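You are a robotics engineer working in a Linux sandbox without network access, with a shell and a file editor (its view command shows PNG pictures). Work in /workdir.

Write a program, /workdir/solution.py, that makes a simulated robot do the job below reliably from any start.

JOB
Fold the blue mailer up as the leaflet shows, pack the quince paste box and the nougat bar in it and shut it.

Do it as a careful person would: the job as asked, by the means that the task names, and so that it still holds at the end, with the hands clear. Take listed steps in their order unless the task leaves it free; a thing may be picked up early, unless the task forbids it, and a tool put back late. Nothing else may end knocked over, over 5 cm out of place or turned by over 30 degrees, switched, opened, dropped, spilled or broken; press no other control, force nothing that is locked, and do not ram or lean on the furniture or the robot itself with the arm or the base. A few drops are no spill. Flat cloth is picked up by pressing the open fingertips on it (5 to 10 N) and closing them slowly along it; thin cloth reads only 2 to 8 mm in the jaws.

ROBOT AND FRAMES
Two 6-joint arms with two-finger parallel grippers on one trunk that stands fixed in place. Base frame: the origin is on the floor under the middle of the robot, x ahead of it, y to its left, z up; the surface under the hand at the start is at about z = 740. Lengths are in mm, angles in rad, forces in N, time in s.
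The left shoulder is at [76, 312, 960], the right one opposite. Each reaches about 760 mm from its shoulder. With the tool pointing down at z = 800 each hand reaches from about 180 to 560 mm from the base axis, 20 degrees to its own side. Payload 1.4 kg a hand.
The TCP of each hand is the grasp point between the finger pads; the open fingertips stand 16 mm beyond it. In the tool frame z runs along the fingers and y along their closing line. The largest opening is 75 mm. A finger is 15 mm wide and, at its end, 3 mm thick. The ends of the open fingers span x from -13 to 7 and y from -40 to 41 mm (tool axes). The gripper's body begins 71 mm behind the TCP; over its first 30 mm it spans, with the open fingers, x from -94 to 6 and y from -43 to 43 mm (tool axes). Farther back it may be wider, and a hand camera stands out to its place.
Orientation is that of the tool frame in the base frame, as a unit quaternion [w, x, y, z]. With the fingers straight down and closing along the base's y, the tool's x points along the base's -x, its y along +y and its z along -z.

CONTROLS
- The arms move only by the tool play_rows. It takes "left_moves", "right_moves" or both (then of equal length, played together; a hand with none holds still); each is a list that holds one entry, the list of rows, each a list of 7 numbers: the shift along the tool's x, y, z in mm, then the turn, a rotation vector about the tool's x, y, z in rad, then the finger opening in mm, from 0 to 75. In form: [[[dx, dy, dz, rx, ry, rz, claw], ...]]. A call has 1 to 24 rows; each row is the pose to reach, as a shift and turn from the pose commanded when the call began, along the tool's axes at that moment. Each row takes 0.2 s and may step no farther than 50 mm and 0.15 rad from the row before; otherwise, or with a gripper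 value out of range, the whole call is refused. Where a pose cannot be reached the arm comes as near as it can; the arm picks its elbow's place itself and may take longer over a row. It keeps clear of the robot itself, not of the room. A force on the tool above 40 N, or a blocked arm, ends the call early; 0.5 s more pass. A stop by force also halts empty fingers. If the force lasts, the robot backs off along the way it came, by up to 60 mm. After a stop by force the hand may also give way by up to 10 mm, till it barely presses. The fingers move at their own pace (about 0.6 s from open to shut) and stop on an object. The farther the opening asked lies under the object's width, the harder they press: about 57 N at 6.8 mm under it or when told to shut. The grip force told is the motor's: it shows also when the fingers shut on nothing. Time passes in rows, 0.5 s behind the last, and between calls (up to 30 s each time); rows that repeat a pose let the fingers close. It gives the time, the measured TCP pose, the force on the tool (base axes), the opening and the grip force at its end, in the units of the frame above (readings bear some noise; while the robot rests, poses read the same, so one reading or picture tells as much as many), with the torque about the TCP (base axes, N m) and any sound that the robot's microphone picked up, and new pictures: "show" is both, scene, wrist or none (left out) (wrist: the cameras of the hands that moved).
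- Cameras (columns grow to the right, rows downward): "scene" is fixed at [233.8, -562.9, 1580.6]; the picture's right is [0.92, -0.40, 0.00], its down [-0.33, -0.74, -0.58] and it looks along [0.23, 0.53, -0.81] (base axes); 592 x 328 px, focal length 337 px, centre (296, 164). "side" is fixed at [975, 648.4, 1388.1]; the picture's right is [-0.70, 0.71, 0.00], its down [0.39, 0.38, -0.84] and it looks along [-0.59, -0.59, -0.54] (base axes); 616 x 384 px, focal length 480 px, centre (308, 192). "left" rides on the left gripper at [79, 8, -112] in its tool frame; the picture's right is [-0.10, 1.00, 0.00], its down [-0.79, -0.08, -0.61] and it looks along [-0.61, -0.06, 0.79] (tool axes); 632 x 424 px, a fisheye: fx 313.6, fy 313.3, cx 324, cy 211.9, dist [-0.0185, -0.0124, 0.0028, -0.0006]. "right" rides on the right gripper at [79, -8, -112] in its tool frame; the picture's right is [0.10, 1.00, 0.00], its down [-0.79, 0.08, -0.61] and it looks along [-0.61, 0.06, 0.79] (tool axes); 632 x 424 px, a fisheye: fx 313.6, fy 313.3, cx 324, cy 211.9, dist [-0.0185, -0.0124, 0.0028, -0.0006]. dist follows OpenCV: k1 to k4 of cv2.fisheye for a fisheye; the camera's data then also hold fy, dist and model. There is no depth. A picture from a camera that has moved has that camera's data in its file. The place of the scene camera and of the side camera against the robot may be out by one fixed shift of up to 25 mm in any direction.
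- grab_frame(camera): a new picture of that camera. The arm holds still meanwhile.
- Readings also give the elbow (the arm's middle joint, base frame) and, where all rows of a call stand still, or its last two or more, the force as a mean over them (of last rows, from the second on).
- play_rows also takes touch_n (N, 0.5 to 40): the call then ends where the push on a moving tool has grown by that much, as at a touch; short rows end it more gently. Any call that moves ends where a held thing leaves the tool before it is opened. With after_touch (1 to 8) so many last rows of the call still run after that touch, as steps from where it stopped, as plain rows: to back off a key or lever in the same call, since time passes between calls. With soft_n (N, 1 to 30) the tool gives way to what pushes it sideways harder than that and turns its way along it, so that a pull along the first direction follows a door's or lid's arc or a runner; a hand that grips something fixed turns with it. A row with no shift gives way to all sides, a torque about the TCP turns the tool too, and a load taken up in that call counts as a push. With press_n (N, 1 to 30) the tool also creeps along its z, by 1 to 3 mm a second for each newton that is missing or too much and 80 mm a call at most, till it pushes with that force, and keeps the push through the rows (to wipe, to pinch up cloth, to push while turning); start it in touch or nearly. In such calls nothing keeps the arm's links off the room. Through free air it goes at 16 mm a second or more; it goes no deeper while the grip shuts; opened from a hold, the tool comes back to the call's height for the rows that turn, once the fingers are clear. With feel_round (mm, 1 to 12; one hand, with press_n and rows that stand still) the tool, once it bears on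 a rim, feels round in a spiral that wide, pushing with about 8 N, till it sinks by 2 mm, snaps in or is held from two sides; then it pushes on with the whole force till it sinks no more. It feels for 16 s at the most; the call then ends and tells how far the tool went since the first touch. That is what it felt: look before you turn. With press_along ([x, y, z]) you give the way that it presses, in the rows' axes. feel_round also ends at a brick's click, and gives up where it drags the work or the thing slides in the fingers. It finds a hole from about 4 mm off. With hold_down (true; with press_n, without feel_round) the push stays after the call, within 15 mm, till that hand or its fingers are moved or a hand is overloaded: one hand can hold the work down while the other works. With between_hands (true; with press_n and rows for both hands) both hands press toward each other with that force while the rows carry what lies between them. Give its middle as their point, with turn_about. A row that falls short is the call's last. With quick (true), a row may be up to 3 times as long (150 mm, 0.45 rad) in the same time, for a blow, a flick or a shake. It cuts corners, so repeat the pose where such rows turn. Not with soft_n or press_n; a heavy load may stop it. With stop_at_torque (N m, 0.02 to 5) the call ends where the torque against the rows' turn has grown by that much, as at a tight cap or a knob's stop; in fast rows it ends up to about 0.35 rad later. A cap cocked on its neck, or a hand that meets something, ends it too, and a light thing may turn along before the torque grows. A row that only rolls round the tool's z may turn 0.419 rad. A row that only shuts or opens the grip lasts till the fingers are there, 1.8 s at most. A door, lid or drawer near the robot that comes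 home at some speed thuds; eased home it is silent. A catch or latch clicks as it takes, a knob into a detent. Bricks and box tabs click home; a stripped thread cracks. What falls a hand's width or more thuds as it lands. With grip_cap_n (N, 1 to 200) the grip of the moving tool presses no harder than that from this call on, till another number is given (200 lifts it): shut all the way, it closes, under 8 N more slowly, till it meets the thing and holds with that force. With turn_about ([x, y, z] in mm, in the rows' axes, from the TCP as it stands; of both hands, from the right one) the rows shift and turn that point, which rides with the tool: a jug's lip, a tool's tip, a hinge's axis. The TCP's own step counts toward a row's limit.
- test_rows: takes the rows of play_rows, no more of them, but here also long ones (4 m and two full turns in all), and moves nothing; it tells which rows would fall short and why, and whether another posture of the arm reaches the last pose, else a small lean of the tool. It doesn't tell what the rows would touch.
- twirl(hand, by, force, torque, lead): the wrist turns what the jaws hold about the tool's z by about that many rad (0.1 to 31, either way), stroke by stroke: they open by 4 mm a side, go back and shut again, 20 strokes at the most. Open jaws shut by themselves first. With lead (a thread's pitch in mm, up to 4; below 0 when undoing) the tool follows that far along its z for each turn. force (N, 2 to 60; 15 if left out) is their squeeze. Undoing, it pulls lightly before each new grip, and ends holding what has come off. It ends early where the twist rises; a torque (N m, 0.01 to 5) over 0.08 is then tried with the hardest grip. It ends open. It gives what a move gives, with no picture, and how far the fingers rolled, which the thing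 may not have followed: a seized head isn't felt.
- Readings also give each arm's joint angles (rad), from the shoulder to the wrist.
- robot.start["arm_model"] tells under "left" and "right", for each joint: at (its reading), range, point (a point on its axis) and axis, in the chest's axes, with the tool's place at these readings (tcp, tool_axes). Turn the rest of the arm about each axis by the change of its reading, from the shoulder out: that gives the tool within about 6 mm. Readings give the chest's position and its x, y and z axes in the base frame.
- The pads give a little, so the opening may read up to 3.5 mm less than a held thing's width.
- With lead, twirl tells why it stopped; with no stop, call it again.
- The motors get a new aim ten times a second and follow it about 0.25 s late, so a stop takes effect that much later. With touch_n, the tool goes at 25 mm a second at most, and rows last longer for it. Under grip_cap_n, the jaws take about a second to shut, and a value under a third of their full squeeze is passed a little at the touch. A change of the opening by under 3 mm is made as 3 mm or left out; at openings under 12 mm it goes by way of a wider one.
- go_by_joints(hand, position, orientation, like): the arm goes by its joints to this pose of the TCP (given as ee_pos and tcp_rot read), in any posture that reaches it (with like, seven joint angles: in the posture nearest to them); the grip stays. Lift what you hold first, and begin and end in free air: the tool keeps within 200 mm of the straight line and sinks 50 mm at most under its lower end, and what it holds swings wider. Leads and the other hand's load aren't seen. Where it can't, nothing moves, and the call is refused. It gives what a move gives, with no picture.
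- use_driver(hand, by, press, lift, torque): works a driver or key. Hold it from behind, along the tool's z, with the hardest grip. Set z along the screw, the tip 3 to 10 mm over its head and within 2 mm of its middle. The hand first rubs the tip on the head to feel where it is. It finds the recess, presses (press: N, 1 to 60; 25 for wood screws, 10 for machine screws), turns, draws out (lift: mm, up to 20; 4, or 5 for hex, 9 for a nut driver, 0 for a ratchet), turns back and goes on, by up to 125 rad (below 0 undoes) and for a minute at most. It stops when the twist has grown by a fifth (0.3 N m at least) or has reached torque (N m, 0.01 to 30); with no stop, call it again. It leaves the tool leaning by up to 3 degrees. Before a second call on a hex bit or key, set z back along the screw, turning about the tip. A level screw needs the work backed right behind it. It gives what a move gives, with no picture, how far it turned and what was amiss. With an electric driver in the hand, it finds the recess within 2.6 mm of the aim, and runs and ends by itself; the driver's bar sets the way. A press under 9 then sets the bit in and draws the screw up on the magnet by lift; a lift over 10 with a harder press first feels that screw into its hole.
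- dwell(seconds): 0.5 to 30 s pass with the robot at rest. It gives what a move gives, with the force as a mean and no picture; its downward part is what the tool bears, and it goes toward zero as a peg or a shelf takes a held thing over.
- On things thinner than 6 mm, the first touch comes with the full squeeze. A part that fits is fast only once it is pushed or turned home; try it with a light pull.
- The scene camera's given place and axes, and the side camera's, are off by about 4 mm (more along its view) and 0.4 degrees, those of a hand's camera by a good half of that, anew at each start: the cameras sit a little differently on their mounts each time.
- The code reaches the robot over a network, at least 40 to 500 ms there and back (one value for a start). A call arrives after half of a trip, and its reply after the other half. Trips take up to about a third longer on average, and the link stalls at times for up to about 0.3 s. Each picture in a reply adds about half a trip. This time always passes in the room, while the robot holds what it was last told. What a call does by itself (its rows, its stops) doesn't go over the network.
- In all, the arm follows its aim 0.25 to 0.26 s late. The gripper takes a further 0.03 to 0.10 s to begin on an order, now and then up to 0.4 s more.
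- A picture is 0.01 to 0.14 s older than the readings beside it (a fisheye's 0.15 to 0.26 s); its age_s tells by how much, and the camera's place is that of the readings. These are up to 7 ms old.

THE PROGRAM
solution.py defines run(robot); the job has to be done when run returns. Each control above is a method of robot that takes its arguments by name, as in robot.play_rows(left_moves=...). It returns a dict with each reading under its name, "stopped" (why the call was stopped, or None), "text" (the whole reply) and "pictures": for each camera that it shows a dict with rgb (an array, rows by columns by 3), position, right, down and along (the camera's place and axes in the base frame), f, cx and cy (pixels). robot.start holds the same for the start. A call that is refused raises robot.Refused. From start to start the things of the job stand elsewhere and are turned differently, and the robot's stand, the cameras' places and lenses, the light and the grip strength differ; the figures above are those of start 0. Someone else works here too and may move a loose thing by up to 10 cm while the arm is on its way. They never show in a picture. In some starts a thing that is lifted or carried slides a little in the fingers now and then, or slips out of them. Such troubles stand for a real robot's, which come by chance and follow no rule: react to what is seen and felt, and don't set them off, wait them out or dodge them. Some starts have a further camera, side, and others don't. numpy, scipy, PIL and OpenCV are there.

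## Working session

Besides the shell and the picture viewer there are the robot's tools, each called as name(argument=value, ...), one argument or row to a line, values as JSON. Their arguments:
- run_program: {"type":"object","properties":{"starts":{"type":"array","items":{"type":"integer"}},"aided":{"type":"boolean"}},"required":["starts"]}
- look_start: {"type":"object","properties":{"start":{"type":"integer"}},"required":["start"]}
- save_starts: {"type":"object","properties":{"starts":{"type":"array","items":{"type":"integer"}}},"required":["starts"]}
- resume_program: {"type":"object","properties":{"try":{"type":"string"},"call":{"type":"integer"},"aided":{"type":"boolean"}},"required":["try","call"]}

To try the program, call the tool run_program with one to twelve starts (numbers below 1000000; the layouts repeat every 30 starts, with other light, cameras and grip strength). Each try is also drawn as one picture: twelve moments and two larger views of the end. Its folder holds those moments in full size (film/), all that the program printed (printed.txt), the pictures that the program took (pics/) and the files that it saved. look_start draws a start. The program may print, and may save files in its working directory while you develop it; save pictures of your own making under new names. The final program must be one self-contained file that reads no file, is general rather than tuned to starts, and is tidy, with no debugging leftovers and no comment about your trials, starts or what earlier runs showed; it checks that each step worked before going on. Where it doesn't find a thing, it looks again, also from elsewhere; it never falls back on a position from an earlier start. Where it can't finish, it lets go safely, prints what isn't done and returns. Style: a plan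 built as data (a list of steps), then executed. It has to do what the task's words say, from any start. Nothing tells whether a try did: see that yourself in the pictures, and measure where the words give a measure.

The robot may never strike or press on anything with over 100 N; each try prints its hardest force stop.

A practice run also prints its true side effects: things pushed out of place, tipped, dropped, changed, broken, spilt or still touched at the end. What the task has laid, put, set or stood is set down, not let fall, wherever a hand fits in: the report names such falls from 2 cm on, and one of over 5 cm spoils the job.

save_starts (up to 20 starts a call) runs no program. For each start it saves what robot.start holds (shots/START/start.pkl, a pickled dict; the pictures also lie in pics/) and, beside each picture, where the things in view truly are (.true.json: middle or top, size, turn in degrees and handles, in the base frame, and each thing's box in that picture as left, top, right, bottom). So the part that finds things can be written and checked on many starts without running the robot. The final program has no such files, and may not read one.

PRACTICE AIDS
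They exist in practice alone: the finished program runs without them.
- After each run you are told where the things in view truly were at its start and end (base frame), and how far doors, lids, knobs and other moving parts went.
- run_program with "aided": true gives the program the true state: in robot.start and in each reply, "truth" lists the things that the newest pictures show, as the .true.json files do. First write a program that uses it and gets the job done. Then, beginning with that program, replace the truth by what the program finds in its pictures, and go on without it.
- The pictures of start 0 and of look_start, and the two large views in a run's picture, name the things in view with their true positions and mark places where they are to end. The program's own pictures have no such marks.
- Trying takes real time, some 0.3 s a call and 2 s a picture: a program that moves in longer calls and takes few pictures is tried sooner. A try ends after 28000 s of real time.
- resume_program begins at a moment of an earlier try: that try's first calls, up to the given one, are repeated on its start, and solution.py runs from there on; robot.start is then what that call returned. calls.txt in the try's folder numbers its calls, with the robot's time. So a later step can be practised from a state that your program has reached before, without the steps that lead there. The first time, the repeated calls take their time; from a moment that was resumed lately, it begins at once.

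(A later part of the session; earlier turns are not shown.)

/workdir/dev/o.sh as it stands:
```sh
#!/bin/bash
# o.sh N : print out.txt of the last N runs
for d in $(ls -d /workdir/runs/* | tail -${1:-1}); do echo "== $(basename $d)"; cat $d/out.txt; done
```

```bash
/workdir/dev/o.sh
```

```text
== 055_start12
54 [0] calibrate   misfit 1.6 3.6 err (4.7,3.8,0.5)
75    quince err (4,2,1)
75    nougat err (9,0,-1)
75 [1] find_items   
78    quince err (2,4,1)
81    quince err (2,4,1)
93 [2] set_aside   
96    nougat err (12,2,-1)
99    nougat err (12,2,-1)
109    nougat err (14,3,-1)
111 [3] set_aside   
114    look err (4.3,4.6,0.4) | 
118    look err (4.6,4.1,0.4) | 
127    look err (4.0,2.8,0.6) | 
131    look err (5.4,2.8,0.7) | 
140    look err (4.6,2.5,0.5) | 
144    look err (5.4,2.1,0.1) | 
153    look err (5.4,3.5,0.5) | 
157    look err (5.5,2.8,0.2) | 
166    look err (5.3,3.1,0.5) | 
170    look err (5.8,1.9,0.4) | 
179    look err (5.5,3.2,0.5) | 
183    look err (5.0,2.8,0.4) | 
192    look err (5.4,3.1,0.5) | 
196    look err (5.3,2.9,0.4) | 
205    look err (5.4,3.6,0.5) | 
209    look err (5.4,3.0,0.4) | 
218    look err (5.5,2.6,0.4) | 
222    look err (5.6,2.5,0.4) | 
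231    look err (5.6,3.3,0.4) | 
231 [4] lay_out   
300 [5] calibrate   misfit 2.2 4.0 err (5.3,2.7,0.4)
303    look err (5.3,2.9,0.4) | 
304    r(-29,-93,37) e(6,-5,-6) F(2,1,0) o75 | (375,-46,-132) 
307    look err (5.2,2.7,0.5) | 
308    r(-52,-84,7) e(3,3,-3) F(0,0,1) o75 | (375,-46,-132) 
309    r(-52,-88,7) e(3,-1,-2) F(0,1,-1) o75 | (375,-46,-132) 
310    r(-53,-85,8) e(2,2,-2) F(0,0,-2) o75 | (375,-46,-132) 
311    r(-56,-85,6) e(-1,1,2) F(3,1,23) o75 | (375,-46,-132) 
312    r(-57,-85,7) e(-2,0,3) F(3,0,23) o69 | (374,-45,-132) 
313    r(-57,-82,17) e(0,1,-1) F(1,-3,20) o68 | (374,-45,-132) F16
314    r(-57,-79,26) e(0,-1,0) F(2,-3,21) o66 | (374,-45,-132) F32
315    r(-57,-76,29) e(0,-1,-3) F(1,-1,20) o52 | (375,-46,-132) F13
316    r(-57,-59,15) e(-1,8,-22) F(-2,0,14) o5 | (375,-46,-132) 
318    r(-56,-75,46) e(0,-9,9) F(1,-2,19) o73 | (375,-45,-132) 
319    r(-56,-75,39) e(1,-1,-6) F(0,0,-0) o75 | (374,-45,-132) 
320    r(-28,-18,69) e(-1,4,-3) F(0,0,-2) o75 | (374,-45,-132) 
321    r(26,27,100) e(1,2,-2) F(0,0,-1) o75 | (374,-45,-132) 
322    r(179,126,264) e(4,-1,4) F(-1,0,-1) o0 | (374,-45,-132) 
326    look err (6.4,3.1,0.4) | 
326 start the front wall: the front wall has not come up
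326 [6] pry_front FAILED  
326 t=668 real=678
```

```bash
cd /workdir && wc -l src/*.py dev/*.py
```

```text
   287 src/a_geometry.py
   269 src/b_vision.py
   190 src/c_motion.py
   132 src/d_job.py
   158 src/e_prepare.py
   188 src/f_walls.py
    36 src/z_plan.py
    30 dev/arm.py
    33 dev/avg.py
    11 dev/build.py
    31 dev/bundle.py
    28 dev/bundle2.py
    10 dev/bundle3.py
    37 dev/cam.py
    33 dev/card.py
    26 dev/common.py
    24 dev/e1.py
    26 dev/e10.py
    24 dev/e11.py
     8 dev/e12.py
     7 dev/e13.py
     8 dev/e14.py
    11 dev/e15.py
     6 dev/e16.py
     6 dev/e17.py
    15 dev/e2.py
    17 dev/e3.py
    16 dev/e4.py
    28 dev/e5.py
    13 dev/e6.py
    19 dev/e7.py
    20 dev/e8.py
    33 dev/e9.py
     9 dev/ed.py
    48 dev/fit0.py
    21 dev/fit1.py
     8 dev/fit2.py
    20 dev/fr.py
    11 dev/g1.py
    16 dev/g2.py
    26 dev/g3.py
    13 dev/g4.py
     6 dev/g5.py
    14 dev/g6.py
    11 dev/g7.py
     6 dev/g8.py
   124 dev/geo.py
   114 dev/harness.py
    22 dev/kerr.py
    23 dev/kerr2.py
   105 dev/kin.py
    34 dev/lib.py
     9 dev/mk.py
    21 dev/mont.py
    60 dev/mot0.py
   155 dev/mot1.py
     9 dev/ov.py
     8 dev/ov2.py
    19 dev/sh.py
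    20 dev/show.py
   179 dev/sk.py
     9 dev/summ.py
    11 dev/t1.py
    11 dev/t2.py
    17 dev/v1.py
    15 dev/v2.py
    18 dev/v3.py
     9 dev/v4.py
    11 dev/v5.py
    12 dev/v6.py
    14 dev/v7.py
  3018 total
```

```bash
cd /workdir && cat src/a_geometry.py src/c_motion.py
```

```text
"""Fold the blue mailer, pack the quince paste box and the nougat bar in it, and shut it.

Lengths are in mm and forces in N. Joint angles are in rad, all other angles in degrees.
The mailer's frame lies under the middle of its base: x toward its right wall, y toward its lid, z up.
"""
import re
from dataclasses import dataclass, field
from itertools import product

import cv2
import numpy as np
from scipy.optimize import least_squares
from scipy.spatial.transform import Rotation

TABLE = 740.0
HANDS = ('left', 'right')
OTHER = {'left': 'right', 'right': 'left'}
SIGN = {'left': -1.0, 'right': 1.0}


class Trouble(Exception):
    """A step did not go as it should."""


# ---------------------------------------------------------------- frames

def cos(degrees):
    return np.cos(np.radians(degrees))


def sin(degrees):
    return np.sin(np.radians(degrees))


def rx(a):
    c, s = cos(a), sin(a)
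    return np.array([[1, 0, 0], [0, c, -s], [0, s, c]])


def ry(a):
    c, s = cos(a), sin(a)
    return np.array([[c, 0, s], [0, 1, 0], [-s, 0, c]])


def rz(a):
    c, s = cos(a), sin(a)
    return np.array([[c, -s, 0], [s, c, 0], [0, 0, 1]])


def turn(vector):
    return cv2.Rodrigues(np.asarray(vector, float))[0]


def pose(R=None, p=(0, 0, 0)):
    T = np.eye(4)
    if R is not None:
        T[:3, :3] = R
    T[:3, 3] = p
    return T


def inv(T):
    return pose(T[:3, :3].T, -T[:3, :3].T @ T[:3, 3])


def apply(T, points):
    return np.asarray(points, float) @ T[:3, :3].T + T[:3, 3]


def twist(T):
    """A pose as its shift and its rotation vector."""
    return np.r_[T[:3, 3], Rotation.from_matrix(T[:3, :3]).as_rotvec()]


def untwist(x):
    return pose(turn(x[3:]), x[:3])


def between(A, B, share):
    return A @ untwist(share * twist(inv(A) @ B))


def gap(A, B):
    """The distance and the angle between two poses."""
    x = twist(inv(A) @ B)
    return np.linalg.norm(x[:3]), np.degrees(np.linalg.norm(x[3:]))


def raised(T, z):
    return pose(None, (0, 0, z)) @ T


def drawn_back(T, distance):
    return T @ pose(None, (0, 0, -distance))


def on_table(x, y, yaw):
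    return pose(rz(yaw), (x, y, TABLE))


def spot(T):
    """The x, y and yaw of a pose on the table."""
    return np.array([T[0, 3], T[1, 3], np.degrees(np.arctan2(T[1, 0], T[0, 0]))])


def wrapped(angle):
    return (angle + 180) % 360 - 180


# ---------------------------------------------------------------- the arms

LIMITS = np.array([[-2.55, 2.55], [-1.535, 2.059], [0.035, 3.054], [-1.535, 1.535], [0.035, 3.106], [-2.059, 2.059]])
UPPER_ARM, FOREARM, WRIST, TOOL = 264.0, np.array([245.0, 0.0, 60.0]), 74.0, np.array([44.0, 0.0, 166.3])
STIFFNESS = np.array([80.0, 80.0, 80.0, 10.0, 10.0, 10.0])
FRICTION = np.radians([0.33, 1.25, 0.8, 0.72, 0.6, 0.58])
BACKLASH = np.radians([0.125, 0.04, 0.01, 0.02, 0.075, 0.045])
FLEX = np.radians([0.0, 0.075, 0.05, 0.4, 0.85, 0.4])
LINK_WEIGHTS = 9.81 * np.array([1.5, 1.0, 0.45, 0.4, 0.7])
TIP, TIP_CORNER = (1.0, 0.0, 15.5), (7.0, 0.0, 15.5)
CAMERA_CORNERS = list(product((62, 100), (-25, 25), (-140, -98)))
BODY_CORNERS = list(product((-94, 6), (-43, 43), (-101, -71)))
BALL = np.vstack([np.eye(3), -np.eye(3)])
TRUNK = ((-80, -400, 800), (160, 400, 860))


def foot(hand):
    return np.array([60.0, -300.0 * SIGN[hand], 960.0])


def joints_of(hand, reading):
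    """The six joint angles, in the right arm's sense for either arm."""
    q = np.array(reading, float)[[0, 1, 3, 4, 5, 6]]
    if hand == 'left':
        q[0], q[4], q[5] = -q[0], np.pi - q[4], -q[5]
    return q


def chain(hand, q):
    """Points on the six joint axes, the axes, and the pose of the tool."""
    a = np.degrees(q)
    R0 = rz(a[0])
    R1 = R0 @ ry(a[1])
    R2 = R1 @ ry(a[2] - 90)
    R3 = R2 @ ry(a[3])
    R4 = R3 @ rz(90 - a[4])
    R = R4 @ rx(a[5]) @ ry(90)
    points = np.cumsum([foot(hand), R0[:, 0] * 20, R1[:, 2] * UPPER_ARM, R2 @ FOREARM, R3[:, 0] * WRIST, [0, 0, 0]], 0)
    axes = np.array([R0[:, 2], R0[:, 1], R0[:, 1], R0[:, 1], -R3[:, 2], R4[:, 0]])
    return points, axes, pose(R, points[5] + R @ TOOL)


def fk(hand, q):
    return chain(hand, q)[2]


def ik(hand, T):
    """Elbow-up joint angles for a tool pose, and the margin in degrees to the nearest limit."""
    R = T[:3, :3]
    w = T[:3, 3] - R @ TOOL - foot(hand)
    q0 = np.arctan2(w[1], w[0])
    A = rz(-np.degrees(q0)) @ R @ ry(-90)
    swing, pitch, roll = np.arcsin(np.clip(A[1, 0], -1, 1)), np.arctan2(-A[2, 0], A[0, 0]), np.arctan2(-A[1, 2], A[1, 1])
    r, z = np.hypot(w[0], w[1]) - 20 - WRIST * np.cos(pitch), w[2] + WRIST * np.sin(pitch)
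    fore = np.linalg.norm(FOREARM)
    c = (r * r + z * z - UPPER_ARM ** 2 - fore ** 2) / (2 * UPPER_ARM * fore)
    bend = np.arccos(np.clip(c, -1, 1))
    q1 = np.arctan2(r, z) - np.arctan2(fore * np.sin(bend), UPPER_ARM + fore * np.cos(bend))
    q2 = bend + np.arctan2(FOREARM[2], FOREARM[0])
    q = np.array([q0, q1, q2, pitch - q1 - q2 + np.pi / 2, np.pi / 2 - swing, roll])
    return q, np.degrees(min((q - LIMITS[:, 0]).min(), (LIMITS[:, 1] - q).min(), bend - 0.1 if c < 1 else 0.9 - c))


def push_torques(hand, q, force):
    """The joint torques in N m that make the fingertips push with a force."""
    points, axes, T = chain(hand, q)
    return np.cross(axes, apply(T, TIP) - points) @ force / 1000


def sag(hand, q):
    """How far the arm's weight bends the joints beyond their readings."""
    points, axes, T = chain(hand, q)
    centres = np.vstack([(points[1:4] + points[2:5]) / 2, apply(T, [[-44, 0, -140], [-30, 0, -90]])])
    levers = np.array([LINK_WEIGHTS[max(j - 1, 0):] @ (centres[max(j - 1, 0):] - points[j]) for j in range(6)])
    return FLEX * np.cross(levers, axes)[:, 2] / 1000


def true_pose(hand, q, error):
    """The tool's pose under an arm's errors: its joint zeros (6) and the twist of its foot (6)."""
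    stand = pose(None, foot(hand))
    return stand @ untwist(error[6:12]) @ inv(stand) @ fk(hand, q + error[:6])


def room(hand, T):
    """How freely an arm takes a pose: the least of its joint margin and its gaps to table, trunk and itself."""
    q, margin = ik(hand, T)
    joints, axes, _ = chain(hand, q)
    camera = apply(T, CAMERA_CORNERS)
    points = np.vstack([camera, apply(T, BODY_CORNERS), joints[4] - 88 * axes[4] + 36 * BALL, joints[3] + 45 * BALL])
    trunk = np.linalg.norm(points - np.clip(points, *TRUNK), axis=1).min()
    forearm = np.linalg.norm(camera[:, None] - np.linspace(joints[2], joints[3], 9), axis=2).min() - 33
    return min(margin, (points[:, 2].min() - TABLE) / 1.2, trunk / 1.5, forearm / 1.5)


class Side:
    """A frame on the table as one hand works in it: mirrored for the left hand, so +x is the hand's own side."""

    def __init__(self, hand, M):
        self.M, self.sign = M, SIGN[hand]

    def _at(self, heading, R, point, tip):
        R = self.M[:3, :3] @ rz(90 + self.sign * (heading - 90)) @ R
        return pose(R, self.M[:3, 3] + self.vector(*point) - R @ np.multiply(tip, [1, self.sign, 1]))

    def vector(self, x, y, z):
        return self.M[:3, :3] @ [self.sign * x, y, z]

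    def upright(self, point, heading, pitch=0, lean=0, tip=TIP):
        """Fingers down, the gripper's body toward heading; it pitches back toward its camera and leans to its right."""
        return self._at(heading, rx(self.sign * lean) @ ry(180 - pitch), point, tip)

    def slanted(self, point, toward, tilt, roll=0, tip=TIP):
        """The hand tilts toward a direction and rolls about its fingers; at no roll its camera is below."""
        return self._at(toward + 180, ry(180 - tilt) @ rz(self.sign * roll), point, tip)

    def tip_of(self, T, tip=TIP):
        return apply(inv(self.M) @ T, np.multiply(tip, [1, self.sign, 1])) * [self.sign, 1, 1]


# ---------------------------------------------------------------- the blank

CARD = 3.0


def blank_panels():
    """For each panel its parent, a point of its crease, the way it points and its outline, all when flat."""
    def whole(half):
        return half + [(-x, y) for x, y in reversed(half)]

    panels = {
        'base': (None, (0, 0), (0, 1), whole([(98.3, -59), (98.3, 59)])),
        'front': ('base', (0, -59), (0, -1),
                  whole([(0.1, -110.3), (7.9, -113.6), (11.2, -121.5), (95, -121.5), (95, -59)])),
        'back': ('base', (0, 59), (0, 1), whole([(95, 59), (95, 122)])),
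        'lid': ('back', (0, 122), (0, 1), whole([(87, 122), (87, 236.4)])),
        'flap': ('lid', (0, 236.4), (0, 1), whole([(81.3, 236.4), (81.3, 273), (78.6, 283), (71, 290.4), (61, 293)])),
    }
    ear = [(95, 62), (146, 62.5), (148.2, 66), (148.2, 104), (124, 117.7), (95, 119.7)]
    wing = [(87, 123.5), (100, 128.3), (110, 134.8), (119, 143.6), (128, 154.5), (139.8, 173.7), (139.8, 212), (87, 229)]
    for side, sign in SIGN.items():
        for name, parent, outline in (
                ('front ear', 'front', [(x, -y) for x, y in reversed(ear)]),
                ('back ear', 'back', ear),
                ('outer wall', 'base', [(98.3, -60.4), (161.3, -60.4), (161.3, 60.4), (98.3, 60.4)]),
                ('wall top', f'{side} outer wall', [(161.3, -56.1), (168.2, -55.8), (168.2, 55.8), (161.3, 56.1)]),
                ('inner wall', f'{side} wall top', [(168.2, -55.8), (228.6, -53.5), (228.6, 53.5), (168.2, 55.8)]),
                ('wing', 'lid', wing)):
            outline = [(sign * x, y) for x, y in outline][::int(sign)]
            panels[f'{side} {name}'] = (parent, (outline[0][0], 0), (sign, 0), outline)
    return panels


PANELS = blank_panels()


def panel_poses(folds):
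    """For each panel the motion that takes it from the flat blank to its place."""
    poses = {}
    for name, (parent, point, way, _) in PANELS.items():
        R = turn(np.array([way[1], -way[0], 0.0]) * np.radians(folds.get(name, 0.0)))
        pivot = np.array([*point, CARD / 2])
        poses[name] = poses.get(parent, np.eye(4)) @ pose(R, pivot - R @ pivot)
    return poses


@dataclass
class Mailer:
    """Where the mailer lies and how far each crease is folded."""
    M: np.ndarray
    folds: dict = field(default_factory=lambda: dict.fromkeys(PANELS, 0.0))

    def folded(self, changes):
        return Mailer(self.M, {**self.folds, **changes})

    def frames(self):
        return self.M @ np.array(list(panel_poses(self.folds).values()))


# ---------------------------------------------------------------- moving

OPEN, FULL_GRIP = 75.0, 200.0
FREE = np.zeros(3)


@dataclass
class Way:
    """A waypoint: tool pose, finger opening, push, mm a row, least number of rows. What is left out stays as it is."""
    T: np.ndarray = None
    opening: float = None
    push: np.ndarray = None
    pace: float = None
    rows: int = 1


def down(newtons):
    return np.array([0.0, 0.0, -newtons])


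class Arm:
    """One arm: its readings, its calibration, and the commands that bring its soft joints to a true pose and push."""

    def __init__(self, hand, reply):
        self.hand, self.error, self.mount = hand, np.zeros(18), None
        self.command, self.push = None, FREE
        self.lead, self.bias = np.zeros(6), np.zeros(6)
        self.read(reply)
        self.goal, self.grip = self.T, min(self.opening, OPEN)

    def read(self, reply):
        w, x, y, z = reply[f'{self.hand}_tcp_rot']
        self.reading = pose(Rotation.from_quat([x, y, z, w]).as_matrix(), reply[f'{self.hand}_ee_pos'])
        self.opening = reply[f'{self.hand}_opening']
        if self.command is None:
            self.command = self.reading
        q = joints_of(self.hand, reply[f'{self.hand}_joint angles'])
        drive = np.clip(2 * (ik(self.hand, self.command)[0] - q) / FRICTION, -1, 1)
        self.q = q + sag(self.hand, q) - BACKLASH * drive - FLEX * push_torques(self.hand, q, self.push)

    @property
    def T(self):
        return true_pose(self.hand, self.q, self.error)

    def camera(self, q, error):
        return true_pose(self.hand, q, error) @ self.mount @ untwist(error[12:])

    def joints_for(self, T):
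        stand = pose(None, foot(self.hand))
        return ik(self.hand, stand @ inv(untwist(self.error[6:12])) @ inv(stand) @ T)[0] - self.error[:6]

    def command_for(self, T, push):
        """Take a pose as the next goal, and give the command that allows for sag, friction and the push."""
        q = self.joints_for(T)
        self.lead = np.clip(self.lead + (q - self.joints_for(self.goal)) / np.radians(0.15), -1, 1)
        self.goal, self.push = T, push
        q = q - sag(self.hand, q) + push_torques(self.hand, q, push) / STIFFNESS
        return fk(self.hand, np.clip(q + self.lead * (FRICTION + BACKLASH) + self.bias, *(LIMITS + [0.01, -0.01]).T))

    def catch_up(self, gain):
        """Add a share of what the joints now fall short by to the commands that follow."""
        self.bias = np.clip(self.bias + gain * (self.joints_for(self.goal) - self.q), -0.12, 0.12)

    def route(self, *poses):
        """Waypoints through free air: the tool goes straight while the wrist turns the way its joints allow."""
        ways, start = [], self.goal
        for T in poses:
            ends = zip(np.linspace(ik(self.hand, start)[0], ik(self.hand, T)[0], 7), np.linspace(start, T, 7))
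            ways += [Way(pose(fk(self.hand, q)[:3, :3], on[:3, 3]), pace=42) for q, on in list(ends)[1:-1]] + [Way(T)]
            start = T
        return ways

    def rows(self, ways):
        """Waypoints as single rows of pose, opening and push."""
        T, opening, push, pace, rows = self.goal, self.grip, self.push, 30.0, []
        for way in ways:
            way = way if isinstance(way, Way) else Way(way)
            start, start_push = T, push
            T, opening, push, pace = (old if new is None else new for old, new in
                                      zip((T, opening, push, pace), (way.T, way.opening, way.push, way.pace)))
            distance, angle = gap(start, T)
            count = int(np.ceil(max(way.rows, distance / pace,
                                    angle / min(6.5, pace) + np.linalg.norm(push - start_push) / 2.5)))
            rows += [(between(start, T, share), opening, start_push + share * (push - start_push))
                     for share in np.arange(1, count + 1) / count]
        return rows


class Rig:
    """The robot's arms, cameras and microphone."""

    def __init__(self, robot):
        self.robot, self.heard, self.at_rest = robot, '', True
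        self.arms = {hand: Arm(hand, robot.start) for hand in HANDS}

    def call(self, control, **arguments):
        try:
            reply = getattr(self.robot, control)(**arguments)
        except self.robot.Refused as refusal:
            raise Trouble(f'{control} was refused: {refusal}') from refusal
        if 'left_ee_pos' in reply:
            for arm in self.arms.values():
                arm.read(reply)
        self.at_rest = control == 'dwell' or (control == 'grab_frame' and self.at_rest)
        self.heard += str(reply.get('heard', ''))
        return reply

    def move(self, hand, *ways, squeeze=None):
        self.move_all({hand: ways}, squeeze)

    def travel(self, hand, *poses, opening=None):
        self.move(hand, Way(opening=opening), *self.arms[hand].route(*poses), Way())

    def move_all(self, ways, squeeze=None):
        """Take each hand through its waypoints, all at the same time."""
        paths = {hand: self.arms[hand].rows(ways[hand]) for hand in ways}
        last, steps = {hand: self.arms[hand].command for hand in paths}, []
        for index in range(max(map(len, paths.values()))):
            commands = {}
            for hand, path in paths.items():
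                T, self.arms[hand].grip, push = path[min(index, len(path) - 1)]
                commands[hand] = self.arms[hand].command_for(T, push)
            count = 1 + int(max(np.max(np.divide(gap(last[hand], commands[hand]), (47, 8))) for hand in paths))
            steps += [{hand: (between(last[hand], commands[hand], share), self.arms[hand].grip) for hand in paths}
                      for share in np.arange(1, count + 1) / count]
            last = commands
        while steps:
            steps = self.play(steps, squeeze)

    def play(self, steps, squeeze):
        """Send one call's worth of steps, and give those that are left."""
        arguments = {} if squeeze is None else {'grip_cap_n': squeeze}
        for hand in steps[0]:
            origin = inv(self.arms[hand].command)
            arguments[f'{hand}_moves'] = [[[*twist(origin @ step[hand][0]).tolist(), float(step[hand][1])]
                                           for step in steps[:24]]]
        reply = self.call('play_rows', **arguments)
        short = [reply[key] for key in reply if 'out of reach' in key]
        for hand, (command, _) in steps[:24][-1].items():
            self.arms[hand].command = self.arms[hand].reading if short or reply['stopped'] else command
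        if short or (reply['stopped'] and 'held thing' not in reply['stopped']):
            raise Trouble(f'the move ended early: {short or reply["stopped"]}')
        if not reply['stopped']:
            return steps[24:]
        row = re.search(r'stopped in row (\d+)', reply['text'])
        rest = steps[min(int(row.group(1)) if row else 24, len(steps)) - 1:]
        halfway = {hand: (between(self.arms[hand].command, T, 0.5), opening) for hand, (T, opening) in rest[0].items()}
        return [halfway] + rest

    def resync(self, hand):
        """In free air, command the hand's goal anew in absolute terms."""
        arm = self.arms[hand]
        command = arm.command_for(arm.goal, FREE)
        x, y, z, w = Rotation.from_matrix(command[:3, :3]).as_quat()
        self.call('go_by_joints', hand=hand, position=command[:3, 3].tolist(), orientation=[w, x, y, z])
        arm.command = command

    def settle(self, hand):
        """In free air, work off what friction leaves between the hand and its goal."""
        arm = self.arms[hand]
        for _ in range(2):
            if np.linalg.norm(apply(arm.T, TIP) - apply(arm.goal, TIP)) < 0.8:
                return
            short = arm.joints_for(arm.goal) - arm.q
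            back = (short * arm.lead < 0) & (abs(short) > np.radians(0.1))
            arm.lead = np.where(back, np.sign(short), arm.lead)
            arm.bias = np.where(back, -1, 1) * (arm.bias + short)
            self.move(hand, Way())

    def press(self, hand, push, squeeze=None):
        """Push from where the hand has got to, without straining toward its former goal."""
        arm = self.arms[hand]
        arm.goal, arm.lead, arm.bias = arm.T, np.zeros(6), np.zeros(6)
        self.move(hand, Way(push=push, rows=2), Way(), squeeze=squeeze)

    def wait(self, seconds):
        self.call('dwell', seconds=seconds)

    def view(self, camera):
        if not self.at_rest:
            self.wait(0.5)
        picture = self.call('grab_frame', camera=camera)['pictures'][camera]
        if camera not in self.arms:
            return View(picture, camera_pose(picture))
        arm = self.arms[camera]
        if arm.mount is None:
            arm.mount = inv(arm.reading) @ camera_pose(picture)
        return View(picture, arm.camera(arm.q, arm.error))
```

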